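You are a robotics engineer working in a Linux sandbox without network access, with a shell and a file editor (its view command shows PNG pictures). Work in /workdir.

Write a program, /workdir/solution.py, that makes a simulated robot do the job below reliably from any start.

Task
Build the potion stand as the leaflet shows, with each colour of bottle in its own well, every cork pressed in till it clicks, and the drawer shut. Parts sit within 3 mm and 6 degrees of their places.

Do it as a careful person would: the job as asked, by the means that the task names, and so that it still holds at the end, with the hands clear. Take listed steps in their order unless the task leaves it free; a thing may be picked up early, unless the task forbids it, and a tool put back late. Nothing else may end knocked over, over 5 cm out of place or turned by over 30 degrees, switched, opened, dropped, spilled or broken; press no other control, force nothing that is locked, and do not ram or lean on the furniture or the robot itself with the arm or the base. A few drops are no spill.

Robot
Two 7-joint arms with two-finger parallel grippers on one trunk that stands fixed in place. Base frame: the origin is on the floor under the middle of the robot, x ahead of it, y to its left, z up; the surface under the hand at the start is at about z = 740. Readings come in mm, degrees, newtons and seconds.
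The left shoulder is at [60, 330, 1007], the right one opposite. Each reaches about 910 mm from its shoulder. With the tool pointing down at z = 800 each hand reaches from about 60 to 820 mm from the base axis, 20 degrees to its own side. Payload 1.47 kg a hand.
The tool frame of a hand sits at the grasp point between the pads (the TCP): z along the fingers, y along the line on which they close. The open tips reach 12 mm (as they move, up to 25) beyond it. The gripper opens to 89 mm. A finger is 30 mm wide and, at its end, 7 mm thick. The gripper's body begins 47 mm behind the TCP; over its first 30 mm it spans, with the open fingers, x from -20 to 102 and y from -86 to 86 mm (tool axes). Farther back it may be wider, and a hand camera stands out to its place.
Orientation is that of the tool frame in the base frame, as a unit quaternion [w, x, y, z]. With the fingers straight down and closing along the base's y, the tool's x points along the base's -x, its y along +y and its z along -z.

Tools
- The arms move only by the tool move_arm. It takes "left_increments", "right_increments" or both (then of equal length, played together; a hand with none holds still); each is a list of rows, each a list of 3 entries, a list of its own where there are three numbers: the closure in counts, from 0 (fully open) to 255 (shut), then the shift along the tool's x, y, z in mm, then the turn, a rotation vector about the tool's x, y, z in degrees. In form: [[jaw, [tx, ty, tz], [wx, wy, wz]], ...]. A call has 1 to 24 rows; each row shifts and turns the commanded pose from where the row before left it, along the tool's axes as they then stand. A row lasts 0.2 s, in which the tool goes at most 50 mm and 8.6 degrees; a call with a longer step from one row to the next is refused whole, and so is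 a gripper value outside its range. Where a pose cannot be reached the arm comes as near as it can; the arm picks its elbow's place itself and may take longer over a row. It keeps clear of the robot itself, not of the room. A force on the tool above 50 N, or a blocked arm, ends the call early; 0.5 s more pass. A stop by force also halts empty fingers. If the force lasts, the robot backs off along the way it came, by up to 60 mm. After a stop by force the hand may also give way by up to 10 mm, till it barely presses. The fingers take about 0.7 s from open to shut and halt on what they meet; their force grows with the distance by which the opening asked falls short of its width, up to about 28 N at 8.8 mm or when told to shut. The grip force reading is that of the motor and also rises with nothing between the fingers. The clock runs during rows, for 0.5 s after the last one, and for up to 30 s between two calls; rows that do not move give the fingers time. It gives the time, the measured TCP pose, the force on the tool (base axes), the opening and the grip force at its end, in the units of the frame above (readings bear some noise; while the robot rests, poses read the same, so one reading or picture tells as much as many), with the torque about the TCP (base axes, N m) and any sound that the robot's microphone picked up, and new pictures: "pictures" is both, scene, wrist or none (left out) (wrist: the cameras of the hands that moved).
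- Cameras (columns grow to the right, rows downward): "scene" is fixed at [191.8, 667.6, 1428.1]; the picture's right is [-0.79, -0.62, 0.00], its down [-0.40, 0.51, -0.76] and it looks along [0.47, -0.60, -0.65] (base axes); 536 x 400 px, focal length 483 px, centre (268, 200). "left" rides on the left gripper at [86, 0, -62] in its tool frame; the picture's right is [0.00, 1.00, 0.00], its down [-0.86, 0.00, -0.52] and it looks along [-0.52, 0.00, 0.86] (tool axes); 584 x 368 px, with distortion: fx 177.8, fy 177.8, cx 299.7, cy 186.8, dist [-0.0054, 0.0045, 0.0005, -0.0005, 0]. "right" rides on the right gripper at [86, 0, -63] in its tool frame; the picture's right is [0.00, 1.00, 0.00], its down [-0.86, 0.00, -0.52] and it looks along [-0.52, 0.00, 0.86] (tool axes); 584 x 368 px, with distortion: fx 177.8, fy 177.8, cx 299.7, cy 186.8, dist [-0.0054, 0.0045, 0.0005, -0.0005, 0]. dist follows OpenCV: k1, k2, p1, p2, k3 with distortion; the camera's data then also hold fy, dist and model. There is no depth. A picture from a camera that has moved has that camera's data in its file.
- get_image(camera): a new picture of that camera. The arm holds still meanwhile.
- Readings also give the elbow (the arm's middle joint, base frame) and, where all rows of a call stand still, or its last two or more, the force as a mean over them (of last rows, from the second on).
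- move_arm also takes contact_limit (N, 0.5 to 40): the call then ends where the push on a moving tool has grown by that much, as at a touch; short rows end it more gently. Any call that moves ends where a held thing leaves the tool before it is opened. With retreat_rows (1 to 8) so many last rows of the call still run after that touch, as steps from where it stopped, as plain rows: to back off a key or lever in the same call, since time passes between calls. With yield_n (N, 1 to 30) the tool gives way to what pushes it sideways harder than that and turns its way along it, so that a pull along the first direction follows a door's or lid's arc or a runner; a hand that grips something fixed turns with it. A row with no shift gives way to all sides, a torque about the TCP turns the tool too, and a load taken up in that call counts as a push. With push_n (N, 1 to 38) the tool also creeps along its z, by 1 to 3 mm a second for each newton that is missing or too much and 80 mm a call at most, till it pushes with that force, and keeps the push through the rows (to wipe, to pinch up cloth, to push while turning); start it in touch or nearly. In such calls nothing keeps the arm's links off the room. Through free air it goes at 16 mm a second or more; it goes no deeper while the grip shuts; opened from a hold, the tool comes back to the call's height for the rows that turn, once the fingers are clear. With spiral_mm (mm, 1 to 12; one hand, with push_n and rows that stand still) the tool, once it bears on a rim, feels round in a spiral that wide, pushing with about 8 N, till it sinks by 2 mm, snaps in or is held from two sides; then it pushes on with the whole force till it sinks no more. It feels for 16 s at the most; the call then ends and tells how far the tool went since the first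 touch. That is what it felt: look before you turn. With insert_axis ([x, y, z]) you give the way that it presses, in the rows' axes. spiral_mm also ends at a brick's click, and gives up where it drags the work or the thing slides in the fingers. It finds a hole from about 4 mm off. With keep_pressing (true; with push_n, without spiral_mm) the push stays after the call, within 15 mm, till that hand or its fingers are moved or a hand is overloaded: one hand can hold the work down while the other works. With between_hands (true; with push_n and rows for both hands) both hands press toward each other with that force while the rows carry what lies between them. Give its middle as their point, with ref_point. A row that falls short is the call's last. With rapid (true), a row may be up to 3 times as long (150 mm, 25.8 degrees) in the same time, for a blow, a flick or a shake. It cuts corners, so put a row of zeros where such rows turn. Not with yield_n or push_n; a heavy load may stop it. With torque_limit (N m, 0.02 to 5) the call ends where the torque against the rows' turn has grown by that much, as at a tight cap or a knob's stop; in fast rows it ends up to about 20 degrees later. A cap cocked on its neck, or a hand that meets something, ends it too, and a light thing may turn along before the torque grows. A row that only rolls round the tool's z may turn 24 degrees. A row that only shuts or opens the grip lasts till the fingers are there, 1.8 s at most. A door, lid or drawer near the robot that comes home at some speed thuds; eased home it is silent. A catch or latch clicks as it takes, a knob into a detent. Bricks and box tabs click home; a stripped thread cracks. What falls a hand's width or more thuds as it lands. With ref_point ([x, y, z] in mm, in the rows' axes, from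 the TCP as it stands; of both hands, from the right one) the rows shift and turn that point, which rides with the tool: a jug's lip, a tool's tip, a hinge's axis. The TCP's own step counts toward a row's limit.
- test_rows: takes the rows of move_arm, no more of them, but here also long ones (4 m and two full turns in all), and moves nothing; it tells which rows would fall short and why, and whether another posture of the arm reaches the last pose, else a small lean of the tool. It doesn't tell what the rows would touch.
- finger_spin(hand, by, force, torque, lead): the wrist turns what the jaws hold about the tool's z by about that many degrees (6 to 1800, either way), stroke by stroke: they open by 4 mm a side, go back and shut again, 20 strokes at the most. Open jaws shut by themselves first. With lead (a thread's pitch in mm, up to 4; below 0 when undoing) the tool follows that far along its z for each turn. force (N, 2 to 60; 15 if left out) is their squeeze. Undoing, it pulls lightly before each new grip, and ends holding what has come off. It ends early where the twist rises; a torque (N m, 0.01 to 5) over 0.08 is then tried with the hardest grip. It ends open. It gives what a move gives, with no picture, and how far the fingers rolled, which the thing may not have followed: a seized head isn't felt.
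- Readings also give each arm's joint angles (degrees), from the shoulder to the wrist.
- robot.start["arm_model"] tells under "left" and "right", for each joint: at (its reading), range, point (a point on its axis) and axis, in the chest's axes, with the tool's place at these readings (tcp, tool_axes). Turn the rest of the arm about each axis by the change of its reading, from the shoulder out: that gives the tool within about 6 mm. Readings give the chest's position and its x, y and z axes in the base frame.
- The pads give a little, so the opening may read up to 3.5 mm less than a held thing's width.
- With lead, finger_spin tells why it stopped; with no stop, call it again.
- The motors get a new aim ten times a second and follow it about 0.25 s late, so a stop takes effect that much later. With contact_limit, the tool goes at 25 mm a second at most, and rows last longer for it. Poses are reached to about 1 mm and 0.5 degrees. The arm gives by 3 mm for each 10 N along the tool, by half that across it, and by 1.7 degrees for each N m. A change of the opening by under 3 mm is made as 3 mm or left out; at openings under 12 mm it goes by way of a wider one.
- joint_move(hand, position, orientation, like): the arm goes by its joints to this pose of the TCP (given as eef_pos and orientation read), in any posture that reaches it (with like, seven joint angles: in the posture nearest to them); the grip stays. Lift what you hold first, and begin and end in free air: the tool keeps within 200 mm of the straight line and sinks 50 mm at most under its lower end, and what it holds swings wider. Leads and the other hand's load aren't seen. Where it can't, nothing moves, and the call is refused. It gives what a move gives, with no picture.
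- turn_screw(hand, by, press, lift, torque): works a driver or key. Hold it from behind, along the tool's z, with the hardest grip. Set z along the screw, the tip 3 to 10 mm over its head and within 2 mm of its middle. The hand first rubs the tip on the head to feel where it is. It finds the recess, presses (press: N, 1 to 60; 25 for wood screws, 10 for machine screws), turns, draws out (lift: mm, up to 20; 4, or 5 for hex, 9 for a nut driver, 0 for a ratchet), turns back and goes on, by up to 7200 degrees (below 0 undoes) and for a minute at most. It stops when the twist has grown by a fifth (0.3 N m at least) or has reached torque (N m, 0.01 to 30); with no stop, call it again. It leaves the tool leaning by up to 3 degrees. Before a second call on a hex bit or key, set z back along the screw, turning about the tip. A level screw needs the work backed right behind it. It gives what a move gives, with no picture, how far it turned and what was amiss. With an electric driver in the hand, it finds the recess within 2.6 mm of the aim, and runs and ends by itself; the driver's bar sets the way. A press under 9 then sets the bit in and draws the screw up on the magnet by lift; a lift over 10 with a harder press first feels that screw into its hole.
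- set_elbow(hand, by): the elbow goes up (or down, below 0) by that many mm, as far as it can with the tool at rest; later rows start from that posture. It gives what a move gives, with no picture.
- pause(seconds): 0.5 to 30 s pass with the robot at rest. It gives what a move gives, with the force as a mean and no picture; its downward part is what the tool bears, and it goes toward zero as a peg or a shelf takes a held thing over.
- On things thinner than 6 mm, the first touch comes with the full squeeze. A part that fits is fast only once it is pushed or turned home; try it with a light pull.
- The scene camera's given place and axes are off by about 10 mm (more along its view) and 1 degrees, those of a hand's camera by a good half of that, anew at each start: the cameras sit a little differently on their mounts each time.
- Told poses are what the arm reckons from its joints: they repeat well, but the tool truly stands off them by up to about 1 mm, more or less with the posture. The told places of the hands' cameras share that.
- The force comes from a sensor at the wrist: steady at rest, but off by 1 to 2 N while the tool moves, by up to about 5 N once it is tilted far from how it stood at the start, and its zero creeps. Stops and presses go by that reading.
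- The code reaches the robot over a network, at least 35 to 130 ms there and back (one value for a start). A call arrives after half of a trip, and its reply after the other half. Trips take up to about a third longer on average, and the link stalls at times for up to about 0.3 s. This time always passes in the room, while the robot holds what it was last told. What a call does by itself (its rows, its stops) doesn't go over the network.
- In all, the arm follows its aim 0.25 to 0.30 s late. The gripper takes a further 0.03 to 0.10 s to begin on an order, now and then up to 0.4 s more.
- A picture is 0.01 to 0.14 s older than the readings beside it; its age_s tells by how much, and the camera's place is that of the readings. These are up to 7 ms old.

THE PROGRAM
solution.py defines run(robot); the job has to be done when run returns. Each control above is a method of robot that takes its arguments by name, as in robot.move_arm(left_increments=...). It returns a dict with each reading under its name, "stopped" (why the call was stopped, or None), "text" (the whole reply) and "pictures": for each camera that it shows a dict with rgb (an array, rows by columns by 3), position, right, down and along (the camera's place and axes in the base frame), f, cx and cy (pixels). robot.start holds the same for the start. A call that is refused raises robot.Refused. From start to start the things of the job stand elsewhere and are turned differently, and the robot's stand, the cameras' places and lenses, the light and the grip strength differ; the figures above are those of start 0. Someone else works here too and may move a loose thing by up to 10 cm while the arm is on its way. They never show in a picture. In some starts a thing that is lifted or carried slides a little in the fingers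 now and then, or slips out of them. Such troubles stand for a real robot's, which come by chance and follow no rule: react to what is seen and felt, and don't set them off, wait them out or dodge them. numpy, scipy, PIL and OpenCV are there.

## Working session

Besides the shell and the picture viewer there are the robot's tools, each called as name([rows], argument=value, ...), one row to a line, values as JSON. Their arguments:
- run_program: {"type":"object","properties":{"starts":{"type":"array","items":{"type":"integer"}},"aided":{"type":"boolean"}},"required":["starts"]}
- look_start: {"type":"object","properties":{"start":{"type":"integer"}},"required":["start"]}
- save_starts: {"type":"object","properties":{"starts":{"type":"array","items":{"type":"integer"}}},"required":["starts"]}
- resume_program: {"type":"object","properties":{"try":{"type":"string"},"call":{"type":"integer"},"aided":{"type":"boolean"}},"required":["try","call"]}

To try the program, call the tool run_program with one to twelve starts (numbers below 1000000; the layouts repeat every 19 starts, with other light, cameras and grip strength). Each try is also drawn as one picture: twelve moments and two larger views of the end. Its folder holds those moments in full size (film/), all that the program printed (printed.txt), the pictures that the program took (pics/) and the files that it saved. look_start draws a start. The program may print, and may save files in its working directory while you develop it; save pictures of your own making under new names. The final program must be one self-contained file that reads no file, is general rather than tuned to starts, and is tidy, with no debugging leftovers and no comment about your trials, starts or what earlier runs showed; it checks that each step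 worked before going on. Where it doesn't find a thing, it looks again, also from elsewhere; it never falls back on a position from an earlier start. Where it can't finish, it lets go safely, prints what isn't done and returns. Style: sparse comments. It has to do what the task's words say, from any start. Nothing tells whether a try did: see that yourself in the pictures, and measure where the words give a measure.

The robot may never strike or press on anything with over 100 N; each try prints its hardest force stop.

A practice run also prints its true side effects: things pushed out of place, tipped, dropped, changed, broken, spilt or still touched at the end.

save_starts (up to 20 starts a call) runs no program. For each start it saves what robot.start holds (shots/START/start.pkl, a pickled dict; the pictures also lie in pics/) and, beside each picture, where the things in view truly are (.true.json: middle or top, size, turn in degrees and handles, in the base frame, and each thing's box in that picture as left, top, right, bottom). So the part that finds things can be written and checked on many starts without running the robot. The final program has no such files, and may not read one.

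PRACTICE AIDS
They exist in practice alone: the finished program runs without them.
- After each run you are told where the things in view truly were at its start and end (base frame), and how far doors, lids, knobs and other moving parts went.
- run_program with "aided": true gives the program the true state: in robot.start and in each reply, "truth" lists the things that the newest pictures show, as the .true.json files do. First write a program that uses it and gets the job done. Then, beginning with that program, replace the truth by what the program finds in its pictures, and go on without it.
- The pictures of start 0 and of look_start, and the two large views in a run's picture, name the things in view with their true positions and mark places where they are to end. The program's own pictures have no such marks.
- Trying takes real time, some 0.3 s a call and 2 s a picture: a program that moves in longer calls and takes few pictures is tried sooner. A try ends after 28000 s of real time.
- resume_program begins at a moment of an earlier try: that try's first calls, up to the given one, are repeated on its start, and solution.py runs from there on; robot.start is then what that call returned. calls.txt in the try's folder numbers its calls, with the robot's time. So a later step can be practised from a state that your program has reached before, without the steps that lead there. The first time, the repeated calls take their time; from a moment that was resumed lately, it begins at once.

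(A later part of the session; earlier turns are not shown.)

```bash
cd /workdir && cat src/40_kit.py src/72_hunt.py
```

```text
# ---------------------------------------------------------------- the kit and the gripper, in mm
# Each part's frame is upright as in the finished stand: x to the back, y to the left.

XZ = frame(R=[[1, 0, 0], [0, 0, -1], [0, 1, 0]])
YZ = frame(R=[[0, 0, 1], [1, 0, 0], [0, 1, 0]])
HOLE = (0, 1, 1)
TABLE_HEIGHT = 740.0
MAT_THICKNESS = 6.0
MAT_SPAN = (-200, 320), (-360, 360)
BASE_THICKNESS = 13.6


def span(middle, half):
    return middle - half, middle + half


def make_board():
    """The mat with the leaflet and the holders; the origin is on the mat, under the base's place."""
    leaflet = shift(122.2, 0, 5.3) @ spin("y", 30)
    s = Shape(box((0, 4), span(0, 210), (-3, 296), leaflet), box((122, 300), span(0, 210), (0, 4)))
    s.rim(rectangle((-198.6, 318.5), span(0, 358.7)), 0)
    s.rim(rectangle(span(0, 210), (0, 294))[::-1], 0, -1, T=leaflet @ YZ)
    for y in (-135, 135):
        s.prism(rectangle(span(30, 56.2), span(y, 9.2)), (0, 19.5))
        s.boxes = joined(s.boxes, box(span(30, 56.2), span(y, 9.2), (0, 19.5)))
    for x, y in ((-145, 80), (-145, 140), (-152, 245), (-145, 300), (-90, 290)):
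        s.rim(rectangle(span(x, 11), span(y, 11)), 6, 1, HOLE)
        s.rim(rectangle(span(x, 5), span(y, 5))[::-1], 6, 1, HOLE)
        walls = [box((5, 11), span(0, 11), (0, 6), shift(x, y) @ spin("z", a)) for a in range(0, 360, 90)]
        s.boxes = joined(s.boxes, *walls)
    for k in (-1, 1):
        rails = [box(span(x, 25), span(45 * k - 260, 5), (0, 13)) for x in (-145, -70)]
        s.boxes = joined(s.boxes, *rails, box(span(80, 8), span(36 * k - 255, 7), (0, 10)))
    return s


def make_base():
    s = Shape(box(span(0, 60), span(0, 85), (-BASE_THICKNESS, 0)), box((-3.5, 1), span(0, 50), (0, 8)))
    s.prism(rectangle(span(0, 60), span(0, 85)), (-13.3, 0), (0, -1, 0))
    for y, x in product((-62, 62), (span(-30, 7.35), span(32, 13.3))):
        s.rim(rectangle(x, span(y, 3.3))[::-1], 0, 1, HOLE)
    return s


def make_side():
    blocks = [((-50, 50), (0, 34)), ((-37, -23), (-7.5, 5)), ((19, 45), (-7.5, 5)), ((-35, -21), (0, 46)),
              ((-6, 50), (0, 74)), ((7, 21), (0, 86)), ((35, 50), (0, 148)), ((35, 41), (0, 160)),
              ((44, 50), (0, 160))]
    s = Shape(*[box(x, (-3, 3), z) for x, z in blocks])
    s.prism([(-49.8, 0), (-36.9, 0), (-36.9, -7.5), (-23.1, -7.5), (-23.1, 0), (19, 0), (19, -7.5), (45, -7.5),
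             (45, 0), (49.8, 0), (49.8, 159.9), (44.4, 159.9), (44.4, 147.8), (40.6, 147.8), (40.6, 159.9),
             (35.2, 159.9), (35.2, 73.8), (20.8, 73.8), (20.8, 85.8), (7.2, 85.8), (7.2, 73.8), (-5.7, 73.8),
             (-5.7, 33.7), (-21.2, 33.7), (-21.2, 45.8), (-34.8, 45.8), (-34.8, 33.7), (-49.8, 33.7)],
            (-2.85, 2.85), T=XZ)
    return s


def make_shelf(wells):
    s = Shape(box(span(0, 19), span(0, 75), (0, 10)))
    s.prism(rectangle(span(0, 19.1), span(0, 75)), (0.6, 10), (0, 0, 1))
    for y in (-62, 62):
        s.rim(rectangle(span(0, 7.2), span(y, 3.15))[::-1], 10, 1, HOLE)
    for y in wells:
        s.rim(circle(0, y, 12.42)[::-1], 10, 1, HOLE)
    return s


def make_sign():
    blocks = [((-75, 75), (10, 26)), ((-58, 58), (0, 26)), ((-75, -66), (0, 26)), ((66, 75), (0, 26)),
              ((-34, 34), (0, 34.5)), ((-14, 14), (0, 39.5))]
    s = Shape(*[box((-1.5, 1.5), y, z) for y, z in blocks])
    notches = [p for y in (-62, 62) for p in ((y - 3.4, 0), (y - 3.4, 9.9), (y + 3.4, 9.9), (y + 3.4, 0))]
    arch = [(y, np.sqrt(108 ** 2 - y * y) - 67.8) for y in np.linspace(53.6, -53.6, 13)]
    s.prism([(-74.9, 0), *notches, (74.9, 0), (74.9, 26), *arch, (-74.9, 26)], (-1.5, 1.5), T=YZ)
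    return s


def make_drawer():
    x, y, z, knob = span(0, 23), span(0, 58.3), (0, 32), shift(-23, 0, 16.2) @ spin("y", -90)
    walls = [b for k in (-1, 1) for b in (box(span(21 * k, 2), y, z), box(x, span(56.3 * k, 2), z))]
    s = Shape(box(x, y, (0, 3)), *walls, drum(5.7, (5.6, 13.7), knob))
    s.prism(rectangle(span(0, 22.9), span(0, 58.15)), (0, 31.7))
    s.rim(rectangle(span(0, 22.9), span(0, 58.15)), 4.2, 0)
    s.rim(rectangle(span(0, 19.05), span(0, 54.3))[::-1], 31.7, 1, (0, 0, 1))
    s.lathe([(0, 5.6), (6.15, 5.6), (6.15, 13.7), (0, 13.7)], T=knob, n=16)
    return s


def make_bottle():
    s = Shape(drum(11.2, (0, 28)), drum(9.3, (0, 32)), drum(7.1, (0, 45.5)))
    s.lathe([(0, 0.6), (11.6, 0.6), (11.6, 26.9), (10.85, 30.1), (7.6, 34.7), (7.6, 45.5), (4.75, 45.5),
             (4.75, 45.4)], [(11.6, 16.2), (11.6, 21.7)])
    return s


def make_cork():
    s = Shape(drum(7.0, (0, 12.6)), drum(4.4, (-8.2, 1)))
    s.lathe([(0, -8.2), (3.5, -8.2), (4.6, -6.7), (4.6, 0), (7.3, 0), (7.3, 12.5), (0, 12.5)])
    return s


BOARD, BASE, SIDE, SIGN = make_board(), make_base(), make_side(), make_sign()
DRAWER, BOTTLE, CORK = make_drawer(), make_bottle(), make_cork()
LOWER_SHELF, UPPER_SHELF = make_shelf((-36, 0, 36)), make_shelf((-20, 20))
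ROUND, SHELVES = (BOTTLE, CORK), (LOWER_SHELF, UPPER_SHELF)


def tip_reach(opening):
    return np.sqrt(55 ** 2 - (opening / 2 - 9) ** 2) - 30.04


def finger_edges(opening):
    s = Shape()
    for k in (-1, 1):
        T = shift(0, k * opening / 2, tip_reach(opening)) @ np.diag([1.0, k, 1, 1])
        dark = (1, -1, 0)
        s.edge((15.15, 2.5, -2.03), (15.15, 5, -2.03), (1, 0, 0), (0, 0, 1), dark, T, 0.6)
        if opening > 30:
            s.edge((-15.3, 0.23, -38), (-15.3, 0.23, -5), (0, -1, 0), (-1, 0, 0), dark, T)
            s.edge((-10, 0.18, -1.07), (10, 0.18, -1.07), (0, -1, 0), (0, 0, 1), dark, T)
        else:
            s.edge((7.94, 9, -11.9), (7.94, 11.5, -11.9), (1, 0, 0), (0, 0, 1), dark, T, 0.6)
        if opening < 60:
            s.edge((17.75, 6.02, -12), (17.75, 6.02, -4), (1, 0, 0), (0, 1, 0), dark, T, 2)
            s.edge((10.66, 12.5, -36), (10.66, 12.5, -18), (1, 0, 0), (0, 1, 0), dark, T, 2)
    return s


@cache
def finger_boxes(opening, narrowest=None):
    """The fingers and their links, swept from one opening to a narrower one."""
    narrowest = opening if narrowest is None else narrowest
    a, b = narrowest / 2, opening / 2
    near, far = sorted((tip_reach(opening), tip_reach(narrowest)))
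    return joined(*[box(span(0, x), (k * inner, k * outer), (near - back, far - front)) for k in (-1, 1)
                    for x, inner, outer, back, front in ((15.3, a, b + 7, 45, 0), (11, a, b + 13, 45, 12),
                                                         (19, a, b + 27, 65, 38), (19, a, min(b + 52, 86), 100, 56))])


PALM = joined(box(span(0, 29), span(0, 52), (-95, -42)), box(span(0, 38), span(0, 46), (-185, -95)))
WRIST = joined(PALM, box(span(0, 40), span(0, 40), (-290, -185)), box((-58, -30), span(0, 16), (-117, -78)),
               box((70, 111), span(0, 17), (-97, -55)), box((35, 85), span(0, 12), (-122, -85)))


class Hunt:
    """Finds a thing that may lie anyhow, or on other things: random poses climb on its colour and its edges."""

    def __init__(self, world, views, thing):
        self.world, self.views, self.thing, self.rng = world, views, thing, np.random.default_rng(len(views))
        self.others = world.solids([thing])
        self.middle = thing.shape.filling.mean(0)
        self.body, self.hull = thing.shape.filling[:24] - self.middle, corners(thing.shape.boxes) - self.middle
        pick = self.rng.permutation(len(thing.shape.samples))[:400 if thing.shape in ROUND else 130]
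        self.samples = thing.shape.samples[pick] - np.outer((1, 0, 0, 0), self.middle)
        self.creases = thing.shape.styles[pick, 0] == 0
        self.clues = [self.clue(view) for view in views]

    def clue(self, view):
        """In cells of 4 pixels: how deep the view goes, and how much more like the thing it is than expected."""
        v, u = np.mgrid[1.5:view.size[1]:4, 1.5:view.size[0]:4]
        eye, rays = view.pose[:3, 3], view.rays(np.c_[u.ravel(), v.ravel()])
        depth, mat = (first_hit(eye, rays, boxes).reshape(u.shape) for boxes in
                      (joined(view.blockers, self.others), box(*MAT_SPAN, (-1, 0), self.world.board.pose)))
        like = cv2.resize(np.float32(likeness(view.image, view.white, self.thing.tint)), u.shape[::-1],
                          interpolation=cv2.INTER_AREA)
        return view, depth, like - (mat >= depth) * np.quantile(like[mat >= depth], 0.7)

    def tinted(self, P):
        total = 0.0
        for view, depth, like in self.clues:
            C = carry(inv(view.pose), P)
            cell, shown = self.cells(view, view.pixels(C), C, depth)
            total = total + np.where(shown, like[cell[0] // 4, cell[1] // 4], 0.15)
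        return total / len(self.clues)

    @staticmethod
    def cells(view, uv, C, depth):
        u, v = np.moveaxis(np.clip(uv + 0.5, 0, view.size - 1).astype(int), -1, 0)
        inside = (u > 0) & (v > 0) & (u < view.size[0] - 1) & (v < view.size[1] - 1)
        return (v, u), inside & (C[..., 2] > 20) & (C[..., 2] < depth[v // 4, u // 4] + 3)

    def score(self, R, p, count):
        """For the middle at p; count is how many edge samples are used."""
        if len(p) > 1500:
            return np.concatenate([self.score(R[i:i + 1500], p[i:i + 1500], count) for i in range(0, len(p), 1500)])
        S, match, seen = self.samples[:count], 0.0, 0.15 * count * len(self.views)
        for view, depth, _ in self.clues if count else ():
            T = inv(view.pose)
            axes, origin = (T[:3, :3] @ R).transpose(0, 2, 1), carry(T, p)[:, None]
            C = S[:, 0] @ axes + origin
            uv = view.pixels(C)
            along = view.pixels(C + S[:, 1] @ axes) - uv
            eye = -(axes * origin).sum(2)
            first, second = (eye @ S[:, k].T > (S[:, k] * S[:, 0]).sum(1) for k in (2, 3))
            cell, shown = self.cells(view, uv, C, depth)
            shown &= (first ^ second) | (first & self.creases[:count])
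            direction = (np.rint(np.arctan2(along[..., 1], along[..., 0]) * 8 / np.pi).astype(int) + 4) % 8
            match = match + (view.nearness[direction, cell[0], cell[1]] * shown).sum(1, dtype=float)
            seen = seen + shown.sum(1)
        low = (R[:, 2] @ self.hull.T).min(1) + p[:, 2] - self.world.board.pose[2, 3]
        colour = self.tinted(self.body @ R.transpose(0, 2, 1) + p[:, None]).mean(1)
        return match / (seen + 1e-9) + 0.4 * colour + np.minimum(low + 8, 0) / 50 - np.maximum(low - 20, 0) / 800

    def guesses(self, centre, half, n):
        """Turned as it was last or as it can rest, give or take a tilt, or anyhow; placed where its colour shows."""
        rng, ground = self.rng, self.world.board.pose[2, 3]
        P = np.vstack([patch(span(centre[0], half), span(centre[1], half), 5, ground + z) for z in range(0, 110, 6)])
        weight = np.maximum(self.tinted(P), 0.05) ** 4 * np.exp((ground - P[:, 2]) / 40)
        p = P[rng.choice(len(P), n, p=weight / weight.sum())] + rng.normal(size=(n, 3)) * 4
        rests = rng.choice(RESTS[self.thing.shape] + [np.eye(4)], n)[:, :3, :3]
        R = Rotation.from_rotvec(rng.uniform(0, 2 * np.pi, (n, 1)) * UP).as_matrix() @ rests
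        if self.thing.pose is not None:
            R[::5] = self.thing.pose[:3, :3]
        return Rotation.from_rotvec(rng.normal(size=(n, 3)) * rng.choice((0.08, 0.2, 0.7), (n, 1))).as_matrix() @ R, p

    def climb(self, R, p, reach, count):
        """Each pose takes the best of some random steps, turning about some point of the thing."""
        k, size = 24, np.linalg.norm(self.hull, axis=1).max()
        steps = self.rng.normal(size=(len(p), k, 2, 3)) * reach * (self.rng.random((len(p), k, 2, 3)) < 0.5)
        steps[:, 0] = 0
        turns = Rotation.from_rotvec(steps[:, :, 0].reshape(-1, 3) * 1.5 / size).as_matrix()
        S = R[:, None] @ turns.reshape(-1, k, 3, 3)
        pivots = self.samples[self.rng.integers(0, len(self.samples), (len(p), k)), 0, :, None]
        q = p[:, None] + ((R[:, None] - S) @ pivots + R[:, None] @ steps[:, :, 1, :, None])[..., 0]
        score = self.score(S.reshape(-1, 3, 3), q.reshape(-1, 3), count).reshape(-1, k)
        best = np.arange(len(p)), score.argmax(1)
        return S[best], q[best], score[best]

    def merit(self, fit):
        """How much speaks for a fit; only the colour of the drawer's knob tells its front from its back."""
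        boxes, evidence = placed(fit.shape.boxes, fit.pose), (fit.support - 0.45) * fit.seen
        if fit.shape is DRAWER:
            knob = boxes[-1:, 3]
            for view in self.views:
                if view.shows(knob, joined(self.others, boxes[:-4]))[0]:
                    u, v = np.rint(view.project(knob[0])).astype(int)
                    evidence += 60 * (likeness(view.image[v - 1:v + 2, u - 1:u + 2], view.white, BRASS).mean() - 0.25)
        firm = self.world.obstacles([self.thing, self.world.board, *self.world.nudgeable(self.thing)])
        in_slots = min(self.thing.depth, 12) * (fit.pose[2, 2] > 0.95)
        if not self.levels(fit) and box_gap(boxes, self.others) > 4:
            evidence = min(evidence, evidence / 2)
        return evidence if max(box_gap(placed(boxes, shift(z=k)), firm) for k in (0, in_slots)) > -3.5 else -np.inf

    def fitted(self, pose):
        fit = Fit(self.thing.shape, pose, [3, 3, 3, 4, 4, 4], frame(carry(pose, self.middle)))
        Problem(self.views, [fit], grown(self.others, 1), steady=True).solve()
        return fit

    def levels(self, fit):
        """The poses in which the thing would rest on the bench that are near a fit."""
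        feet = [(fit.pose @ inv(rest), rest) for rest in resting(self.thing)]
        return [shift(*T[:2, 3], self.world.height(T[:3, 3])) @ spin("z", yaw_of(T)) @ rest for T, rest in feet
                if T[2, 2] > 0.975 and abs(T[2, 3] - self.world.height(T[:3, 3])) < 8]

    def levelled(self, fit):
        """A fit laid level on the bench, if it nearly lies so and looks about as good then."""
        for pose in self.levels(fit):
            new = Fit(fit.shape, pose, [3, 3, 0.2, 0.2, 0.2, 4], frame(carry(pose, self.middle)))
            Problem(self.views, [new], grown(self.others, 1), steady=True).solve()
            log("levelled", untwist(inv(pose) @ fit.pose), fit.support, new.support, box_gap(new.boxes(), self.others))
            if new.support > fit.support - 0.06 and box_gap(new.boxes(), self.others) > -3.1:
                return new
        return fit

    def run(self, centre, half):
        R, p = self.guesses(centre, half, 60000)
        for count, keep, crowd in (0, 20000, 1000), (len(self.samples) // 3, 600, 25):
            order = np.argsort(-self.score(R, p, count))
            cells = p[order] // 30 @ (1e4, 1e2, 1)
            best = order[np.sort(np.concatenate([np.nonzero(cells == c)[0][:crowd] for c in np.unique(cells)]))[:keep]]
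            R, p = R[best], p[best]
        for keep, reach, share in (240, 6, 3), (100, 4.5, 2), (50, 4, 1), (24, 3, 1), (8, 1.5, 1):
            for _ in range(1200 // len(p) + 1 if len(p) > 100 else 8):
                R, p, score = self.climb(R, p, reach, len(self.samples) // share)
            order = np.argsort(-score)
            R, p = R[order], p[order]
            close = (np.linalg.norm(p - p[:, None], axis=2) < 5) & (np.einsum("aij,bij->ab", R, R) > 2.97)
            best = np.nonzero(~np.tril(close, -1).any(1))[0][:keep]
            R, p = R[best], p[best]
        best = max([self.fitted(frame(b, a) @ frame(-self.middle)) for a, b in zip(R, p)], key=self.merit)
        centre = frame((0, 0, self.middle[2] + (self.hull[:, 2].min() + self.hull[:, 2].max()) / 2))
        flips = [best.pose @ centre @ spin(axis, 180) @ inv(centre) for axis in "xyz"]
        best = max([best, *map(self.fitted, flips + [best.pose])], key=self.merit)
        log("hunt", best.pose[:3, 3], best.pose[:3, 2], best.support, best.seen, self.merit(best))
        near = self.thing.pose is not None and np.linalg.norm((best.pose - self.thing.pose)[:2, 3]) < 110
        needed = (0.25 if near and best.support > 0.66 else 0.4) * np.ptp(self.hull, axis=0).max()
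        return self.levelled(best) if best.support > 0.57 and self.merit(best) > needed else None
```

```bash
cd /workdir && cat t123.py t124.py; cat src/50_hand.py; ls runs | tail -30; grep -n -E "closed|TROUBLE|^.{0,12}pick " runs/054_start128/trace.txt | tail -22 | cut -c1-220
```

```text
exec(open('d.py').read())
L=getlog(sys.argv[1])
for n in range(int(sys.argv[2]),int(sys.argv[3])):
    nm,k,r=L[n]
    if isinstance(r,str): print(n,nm,'REFUSED',r[:100]); continue
    side=k.get('hand',k.get('camera')) or ('left' if 'left_increments' in k else 'right')
    if nm=='get_image': print(n,nm,side); continue
    print(n,nm,side,round(r['clock']),np.round(r[side+'_eef_pos']),r[side+'_opening'],r[side+'_wrist_force'],r['stopped'],[l for l in r['text'].splitlines() if l.startswith('heard')])
exec(open('d.py').read())
run='053_start132'; L=getlog(run)
for n0,n in ((375,378),(420,423),(452,455)):
    b,_,V=at(run,n0); s=b.sign
    for k in (n-1,n):
        nm,kw,r=L[k]; side='left' if 'left_increments' in kw else 'right'; h=getattr(b,side); ld=h.load; h.load=None; h.read(r)
        T=inv(s.pose)@h.pose@shift(z=tip_reach(h.opening))
        print(k,side,h.opening,'tips in sign frame',T[:3,3],'axis',T[:3,2],'close',T[:3,1],'tip z',(h.pose@shift(z=tip_reach(h.opening)))[2,3],'mat',b.board.pose[2,3],h.force)


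# ---------------------------------------------------------------- the hands

class Trouble(Exception):
    """A step didn't work; it may be tried again."""


class Hand:
    def __init__(self, robot, side):
        self.robot, self.side, self.chain = robot, side, Chain(robot.start, side)
        self.mount = Unknown([7, 7, 7, 0.7, 0.7, 0.7])
        self.jaw, self.load, self.grip, self.width, self.seats = 0, None, None, 0.0, True
        self.white, self.failures, self.clicks = None, [], 0
        self.read(robot.start)
        self.aimed, self.picture = self.pose, robot.start["pictures"][side]
        self.camera = inv(self.pose) @ camera_pose(self.picture)
        x, y, z = self.chain.points[0]
        self.body = joined(box(span(x, 72), span(y, 72), (0, z + 70)), drum(150, (0, z + 150), shift(x, -y)),
                           box((-300, 30), span(0, 80), (0, z + 800)))

    def read(self, reply):
        w, x, y, z = reply[self.side + "_orientation"]
        self.pose = frame(reply[self.side + "_eef_pos"], Rotation.from_quat([x, y, z, w]).as_matrix())
        self.q = np.array(reply[self.side + "_joint angles"], float)
        self.force = np.array(reply[self.side + "_wrist_force"], float)
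        self.opening = reply[self.side + "_opening"]
        self.stopped = reply["stopped"]
        self.clicks += any(line.startswith("heard") and ("snap" in line or "click" in line)
                           for line in reply["text"].splitlines())
        self.text = reply["text"]  # DEV
        if self.load:
            self.load.pose = self.pose @ self.grip
            if self.opening < max(self.width - 4.5, 0.3 * self.width):
                self.slipped()

    def slipped(self):
        """The fingers have given: when they come to rest, they tell if they still hold the part."""
        thing = self.let_go()
        self.call("pause", seconds=1)
        self.aimed, thing.lost = self.pose, self.opening < 0.9
        if thing.lost:
            raise Trouble(f"the {thing.name} slipped out of the {self.side} hand")
        self.take(thing, False)
        raise Trouble(f"the {thing.name} turned in the {self.side} hand")

    def call(self, tool, **arguments):
        try:
            self.read(getattr(self.robot, tool)(**arguments))
        except self.robot.Refused as refusal:
            raise Trouble(f"{tool} was refused: {refusal}") from None

    def take(self, thing, seats):
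        self.load, self.grip, self.width, self.seats = thing, inv(self.pose) @ thing.pose, self.opening, seats

    def failed_near(self, pose):
        return sum(max(gap(pose, T)) < 25 for T in self.failures)

    def let_go(self):
        thing, self.load = self.load, None
        return thing

    def lower(self):
        """Lets the held part go where it first touches something below."""
        self.line(moved(self.aimed, -400 * UP), 4, contact_limit=3)
        self.let_go()
        self.open(self.opening + 10)
        self.line(self.aimed @ shift(z=-45), 10)

    def snapshot(self):
        self.picture = self.robot.get_image(camera=self.side)["pictures"][self.side]
        return self.picture

    def rows(self, steps, **options):
        rows = [[self.jaw, s[:3].tolist(), s[3:].tolist()] for s in steps]
        self.call("move_arm", **{self.side + "_increments": rows}, **options)

    def line(self, goal, pace=30.0, **options):
        """Straight to a pose; False if something stopped the hand."""
        start = self.aimed
        distance, angle = gap(start, goal)
        n = int(max(distance / pace, angle / 7)) + 1
        poses = [blend(start, goal, i / n) for i in range(n + 1)]
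        steps = [untwist(inv(a) @ b) for a, b in zip(poses, poses[1:])]
        for i in range(0, n, 24):
            self.aimed = poses[min(n, i + 24)]
            self.rows(steps[i:i + 24], **options)
            if self.stopped:
                way = goal[:3, 3] - start[:3, 3]
                self.aimed = blend(start, goal, (self.pose[:3, 3] - start[:3, 3]) @ way / (way @ way + 1e-9))
                break
        self.aimed = blend(self.aimed, self.pose, 1 if max(gap(self.aimed, self.pose)) > 4 else 0.2)
        return not self.stopped

    def go(self, goal, pace=30.0, **options):
        if not self.line(goal, pace, **options) or max(gap(self.pose, goal)) > 5:
            raise Trouble(f"the {self.side} hand didn't get to its place ({self.stopped or 'out of reach'})")

    def swing(self, goal, q, halvings=2):
        """By the joints; where the arm finds no way, by halves, and the shortest of them straight."""
        x, y, z, w = Rotation.from_matrix(goal[:3, :3]).as_quat().tolist()
        try:
            self.read(self.robot.joint_move(hand=self.side, position=goal[:3, 3].tolist(), orientation=[w, x, y, z],
                                            like=q.tolist()))
        except self.robot.Refused:
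            log("REFUSED", self.side, halvings, self.q, q)
            if halvings and np.abs(q - self.q).max() > 12:
                middle = (self.q + q) / 2
                self.swing(self.chain.forward(middle)[0][0], middle, halvings - 1)
                self.swing(goal, q, halvings - 1)
            else:
                self.go(goal)
            return
        self.aimed = self.pose if self.stopped else goal
        if self.stopped:
            raise Trouble(f"the {self.side} arm was stopped on its way ({self.stopped})")

    def press(self, way, most):
        """Pushes ever harder along a way, giving to the sides, till a step after a click; then draws back."""
        R, sunk, idle, clicks = self.aimed[:3, :3], np.zeros(3), self.force, self.clicks
        push, aside = 0.0, np.zeros(3)
        for _ in range(20):
            clicked = self.clicks > clicks
            step = way * np.clip((most - push) / 2, 0.6, 3.5) + np.clip(0.2 * aside, -1, 1)
            self.rows([np.r_[step @ R, 0, 0, 0]])
            push, sunk = (idle - self.force) @ way, sunk + step
            aside = self.force - idle + push * way
            log("press", self.pose[:3, 3] - self.aimed[:3, 3], self.force, self.clicks - clicks)
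            if clicked or self.stopped or push > most - 0.5:
                break
        if not self.stopped:
            self.rows([np.r_[-sunk @ R / 8, 0, 0, 0]] * 8)
        self.aimed = self.pose

    def pinches(self, boxes):
        """Whether both pads bear on these solids, give or take a little to either side."""
        pad = patch(span(0, 14), (tip_reach(self.width) - 40, tip_reach(self.width) - 1), 2)[:, (0, 2, 1)]
        return any(all(point_gaps(carry(self.pose, pad + (0, y, 0)), boxes).min() < 0
                       for y in span(aside, max(0.0, self.width / 2 - 1.8))) for aside in (0, -1.5, 1.5))

    def open(self, opening):
        jaw = int(np.clip(round((88.9 - opening) / 0.3505), 0, 255)) if opening else 255
        if jaw != self.jaw:
            self.jaw = jaw
            self.rows([np.zeros(6)])

    def boxes(self, opening=None, narrowest=None):
        return joined(finger_boxes(self.opening if opening is None else opening, narrowest), grown(WRIST, 3))

    def loaded(self, *poses):
        """The hand with its load; at the given poses also with the load slid down in the fingers."""
        holds = [self.grip] + [inv(T) @ shift(z=-25) @ T @ self.grip for T in poses] if self.load else []
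        return joined(self.boxes(), *[placed(self.load.shape.boxes, hold) for hold in holds])

    def links(self, q):
        """Centres and radii of balls that cover the arm, for rows of joint angles."""
        _, P, axes = self.chain.forward(q)
        balls = [(P[:, 0] + (P[:, 2] - P[:, 0]) * t, 75) for t in (0.4, 0.7, 1)]
        balls += [(P[:, 3] + (P[:, 4] - P[:, 3]) * t, 85 - 25 * t) for t in np.linspace(0, 1, 6)]
        balls += [(P[:, 4] + axes[:, 5] * k, 55) for k in (-45, 45)]
        return np.stack([c for c, _ in balls], 1), np.array([r for _, r in balls])

    def solid(self, q=None):
        """The whole arm as boxes in the base frame."""
        centres, radii = self.links(self.q if q is None else q)
        balls = [box(*[span(v, 0.8 * r) for v in c]) for c, r in zip(centres[0], radii)]
        return joined(placed(self.boxes(), self.pose if q is None else self.chain.forward(q)[0][0]), *balls)

    def own_blockers(self, pose):
        return placed(joined(grown(finger_boxes(self.opening), 1.2), PALM), pose)
051_start132
051_start133
051_start134
051_start135
051_start136
052_start119
052_start128
052_start131
052_start132
052_start133
052_start134
052_start135
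052_start136
053_start119
053_start128
053_start131
053_start132
053_start133
053_start134
053_start135
053_start136
054_start119
054_start128
054_start131
054_start132
054_start133
054_start134
054_start135
054_start136
x88
17:[104 138s] pick cork of the yellow bottle l tilt0 az-140 cam0.0 room1.6 +5
19:[115 186s] closed 22.0 22.46 [-0.2 -0.1  0.5 -0.1 -0.  -0.1] [0.  0.  0.1]
23:[140 225s] pick left side l tilt25 az2 cam-0.4 room8.0 +16
25:[148 239s] closed 6.1 5.7 [ 0.3  0.7  0.1  0.4 -0.   0.2] [ 0.2 -0.3  0.2]
45:[168 258s] pick right side r tilt25 az2 cam-0.4 room8.0 +16
47:[175 267s] closed 6.1 5.7 [ 0.2  0.1 -0.1  0.   0.1 -0.1] [ 0.5  0.7 -0.6]
71:[207 303s] pick three-well shelf r tilt0 az-166 cam0.0 room4.4 +16
73:[219 323s] closed 38.2 38.2 [ 0.7  0.1 -0.1 -0.2 -0.3 -0. ] [ 0.3  0.5 -0.6]
95:[247 360s] pick two-well shelf r tilt0 az-147 cam0.0 room4.5 +16
97:[256 376s] closed 38.2 38.2 [ 0.1  0.1 -0.1 -0.  -0.3 -0.1] [ 0.5  0.5 -0.7]
119:[281 406s] pick sign r tilt12 az91 cam-0.2 room2.2 +16
121:[290 422s] closed 2.9 3 [-0.3  0.2 -0.8 -0.   0.1  0.1] [-0.5  0.3  1.8]
125:[302 439s] TROUBLE the sign slipped out of the right hand False
181:[507 829s] pick sign l tilt1 az20 cam0.0 room1.3 +5
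183:[517 860s] closed 0.0 38.1 [ 1.   1.1 -2.6  0.2  0.1  0.3] [-2.7 -1.   4.8]
184:[519 863s] TROUBLE the fingers missed the sign False
189:[553 918s] pick sign l tilt1 az73 cam0.0 room0.9 +5
191:[560 944s] closed 0.0 38.1 [-0.1  0.8 -2.4 -0.3 -0.2  0.1] [-0.4  1.   3.6]
192:[562 947s] TROUBLE the fingers missed the sign False
```

```bash
cd /workdir && for r in runs/05[1-4]_start*; do grep -H -B3 -E "closed" $r/trace.txt | grep -E "pick sign|closed.* (26|40.2|40|38.1) " | awk 'NR>1' | cut -c1-170; done | grep -B1 -E "closed" | grep -v "^--" | sed 's/runs.//; s/.trace.txt//' | head -90
```

```text
052_start119:[234 336s] closed 38.1 38.2 [ 0.1  0.1 -0.3 -0.3  0.  -0.1] [ 0.   0.4 -0.1]
052_start128-[435 663s] pick sign l tilt4 az-170 cam-0.0 room1.0 +9
052_start128:[442 687s] closed 0.0 26 [-0.4  0.6 -1.  -0.1 -0.1 -0.1] [0.3 0.1 1.6]
052_start131:[224 338s] closed 38.1 38.2 [ 0.2 -0.3  0.1 -0.2  0.1 -0.1] [0. 0. 0.]
052_start131-[252 376s] pick sign r tilt0 az-73 cam0.0 room8.0 +16
052_start134:[227 326s] closed 38.1 38.2 [-0.   0.3  0.   0.1  0.1 -0.2] [ 0.3 -0.3 -0.7]
052_start134-[247 349s] pick sign r tilt0 az144 cam-0.0 room8.0 +16
053_start119:[237 338s] closed 38.1 38.2 [ 0.2  0.5 -0.  -0.2 -0.  -0.3] [0.1 0.3 0. ]
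053_start128-[700 1136s] pick sign l tilt45 az-5 cam-0.1 room1.7 +5
053_start131:[225 341s] closed 38.1 38.2 [-0.  -0.3  0.3  0.1  0.  -0.1] [ 0.  -0.1 -0.3]
053_start132-[370 533s] pick sign r tilt0 az120 cam0.0 room1.0 +5
053_start132:[378 558s] closed 0.0 26 [ 0.9 -0.7 -1.4 -0.  -0.   0.1] [-1.4  0.2  2.9]
053_start132-[412 606s] pick sign r tilt0 az161 cam-0.0 room1.3 +5
053_start132:[423 641s] closed 0.0 26 [-0.6 -0.3 -2.1  0.2 -0.3  0.2] [0.1 0.8 3.3]
053_start132:[455 703s] closed 0.0 26 [ 1.1 -0.2 -3.6  0.3  0.3 -0. ] [-1.7 -0.6  4.9]
053_start132:[497 783s] closed 0.0 26 [-0.1 -0.2 -2.8  0.1  0.2 -0.1] [-2.5  1.6  5.9]
053_start132-[536 841s] pick sign l tilt0 az-169 cam0.0 room1.4 +5
053_start132:[547 876s] closed 0.0 26 [ 1.5  1.  -3.   0.   0.3  0. ] [-3.3  0.   5.6]
053_start132-[583 928s] pick sign l tilt0 az161 cam0.0 room0.9 +5
053_start132:[596 969s] closed 30.4 26 [-0.4 -0.2 -1.  -0.1 -0.1 -0.1] [-0.1  0.2  2.7]
053_start132-[634 1024s] pick sign r tilt0 az114 cam0.0 room1.3 +5
053_start132:[642 1057s] closed 0.0 26 [ 1.  -1.3 -2.4 -0.1 -0.  -0.1] [-2.3  0.4  6.1]
053_start132-[709 1171s] pick sign r tilt0 az137 cam-0.0 room1.3 +5
053_start132:[720 1205s] closed 0.0 26 [ 0.  -0.2 -0.7  0.2  0.1  0. ] [ 0.6  0.1 -0.2]
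053_start134:[220 313s] closed 38.1 38.2 [ 0.2 -0.2  0.  -0.2  0.1 -0.1] [-0.2 -0.2 -0.6]
053_start135-[320 461s] pick sign r tilt0 az-129 cam-0.0 room1.2 +9
053_start135:[329 491s] closed 37.6 38.1 [ 0.1 -0.  -0.9 -0.4  0.2 -0.2] [ 0.9 -0.7  2.7]
054_start119:[237 352s] closed 38.1 38.2 [ 0.1 -0.7  0.4 -0.1 -0.  -0.1] [0.2 0.4 0.1]
054_start128-[507 829s] pick sign l tilt1 az20 cam0.0 room1.3 +5
054_start128:[517 860s] closed 0.0 38.1 [ 1.   1.1 -2.6  0.2  0.1  0.3] [-2.7 -1.   4.8]
054_start128-[553 918s] pick sign l tilt1 az73 cam0.0 room0.9 +5
054_start128:[560 944s] closed 0.0 38.1 [-0.1  0.8 -2.4 -0.3 -0.2  0.1] [-0.4  1.   3.6]
054_start131:[225 346s] closed 38.1 38.2 [-0.5 -0.1  0.  -0.2  0.   0.2] [ 0.1  0.1 -0.4]
054_start131-[457 776s] pick sign r tilt0 az71 cam0.0 room0.9 +5
054_start131:[468 814s] closed 28.0 26 [ 0.2 -0.4 -0.   0.2  0.2  0. ] [-1.6 -0.3  2.5]
054_start132-[354 524s] pick sign l tilt0 az66 cam-0.0 room1.1 +9
054_start132:[365 558s] closed 27.9 26 [ 0.   0.1 -0.7  0.2  0.1  0.1] [-0.4  0.4  1.2]
054_start134-[341 495s] pick sign l tilt0 az-79 cam-0.0 room1.8 +16
054_start134:[352 530s] closed 0.0 26 [-0.2  0.4 -2.4  0.2 -0.1  0. ] [-0.8  0.8  4.1]
054_start134-[381 571s] pick sign l tilt0 az-69 cam0.0 room1.6 +16
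054_start134:[392 608s] closed 0.0 26 [ 0.3 -0.5 -1.6  0.2  0.1 -0. ] [-0.5  0.4  4.5]
054_start134-[418 643s] pick sign r tilt0 az-71 cam-0.0 room1.1 +5
054_start134:[427 678s] closed 37.5 38.1 [ 0.1  0.1 -0.5  0.3 -0.1 -0. ] [-0.5  0.1  0.7]
054_start135-[501 809s] pick sign l tilt0 az-83 cam0.0 room0.9 +5
054_start135:[512 847s] closed 0.0 26 [ 0.6 -0.9 -2.6  0.   0.2 -0.1] [-0.5  0.1  4.7]
054_start135-[531 872s] pick sign l tilt0 az-73 cam-0.0 room1.0 +5
054_start135:[541 906s] closed 0.0 26 [-0.2 -0.5 -0.6 -0.2  0.1 -0.1] [-0.9 -0.7  1.9]
054_start136-[363 551s] pick sign r tilt0 az-83 cam-0.0 room1.6 +16
054_start136:[375 587s] closed 0.0 26 [ 0.6 -0.2 -2.2 -0.2  0.4 -0.1] [-0.5  0.1  4.4]
054_start136-[406 630s] pick sign r tilt0 az-78 cam0.0 room1.8 +16
054_start136:[413 662s] closed 0.0 26 [-0.7 -0.5 -2.4 -0.1 -0.1  0. ] [-0.1  0.1  4. ]
054_start136-[439 698s] pick sign l tilt0 az-63 cam0.0 room1.6 +9
054_start136:[450 740s] closed 0.0 26 [ 0.4 -0.3 -2.2  0.  -0.1  0.2] [-1.6  0.7  4.3]
054_start136-[479 784s] pick sign l tilt0 az-79 cam-0.0 room1.8 +9
054_start136:[492 832s] closed 28.0 26 [ 0.2 -0.2 -0.1 -0.2  0.1  0.1] [-0.4 -0.5  0.6]grep: runs/051_start119/trace.txt: No such file or directory
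grep: runs/051_start128/trace.txt: No such file or directory
grep: runs/051_start131/trace.txt: No such file or directory
grep: runs/051_start132/trace.txt: No such file or directory
grep: runs/051_start133/trace.txt: No such file or directory
grep: runs/051_start134/trace.txt: No such file or directory
grep: runs/051_start135/trace.txt: No such file or directory
grep: runs/051_start136/trace.txt: No such file or directory
```

```bash
cd /workdir && export OMP_NUM_THREADS=1; python t123.py 054_start128 510 520; python t123.py 054_start128 555 563
```

```text
 510 joint_move left 852 [644.  77. 942.] 43.2 [-0.4, 0.6, -0.2] None []
 511 joint_move left 853 [658.  85. 934.] 43.2 [-0.4, 0.2, -0.6] None []
 512 joint_move left 855 [671.  95. 924.] 43.2 [-0.8, 0.4, -0.2] None []
 513 move_arm left 856 [671.  95. 815.] 43.2 [-0.5, 0.8, -0.4] None []
 514 get_image left
 515 move_arm left 857 [671.  95. 802.] 43.2 [-0.6, 0.6, 0.0] None []
 516 move_arm left 859 [671.  96. 770.] 43.2 [-0.4, 0.4, 0.0] None []
 517 move_arm left 860 [671.  94. 773.] 0.0 [-2.7, -1.0, 4.8] None []
 518 move_arm left 862 [670.  94. 773.] 47.9 [-0.5, 0.5, -0.1] None []
 519 move_arm left 863 [670.  95. 814.] 47.9 [-0.5, 0.6, -0.6] None []
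 555 joint_move left 939 [678.  97. 866.] 42.8 [-0.7, 0.5, -0.4] None []
 556 move_arm left 940 [678.  96. 816.] 42.8 [0.1, 0.2, 0.2] None []
 557 get_image left
 558 move_arm left 941 [678.  96. 803.] 42.8 [-0.6, 0.2, -0.1] None []
 559 move_arm left 942 [678.  97. 770.] 42.8 [-0.5, 0.3, -0.3] None []
 560 move_arm left 944 [679.  97. 773.] 0.0 [-0.4, 1.0, 3.6] None []
 561 move_arm left 946 [678.  97. 773.] 47.2 [-0.6, 0.4, -0.5] None []
 562 move_arm left 947 [678.  96. 814.] 47.2 [-0.4, 0.8, -0.6] None []
```

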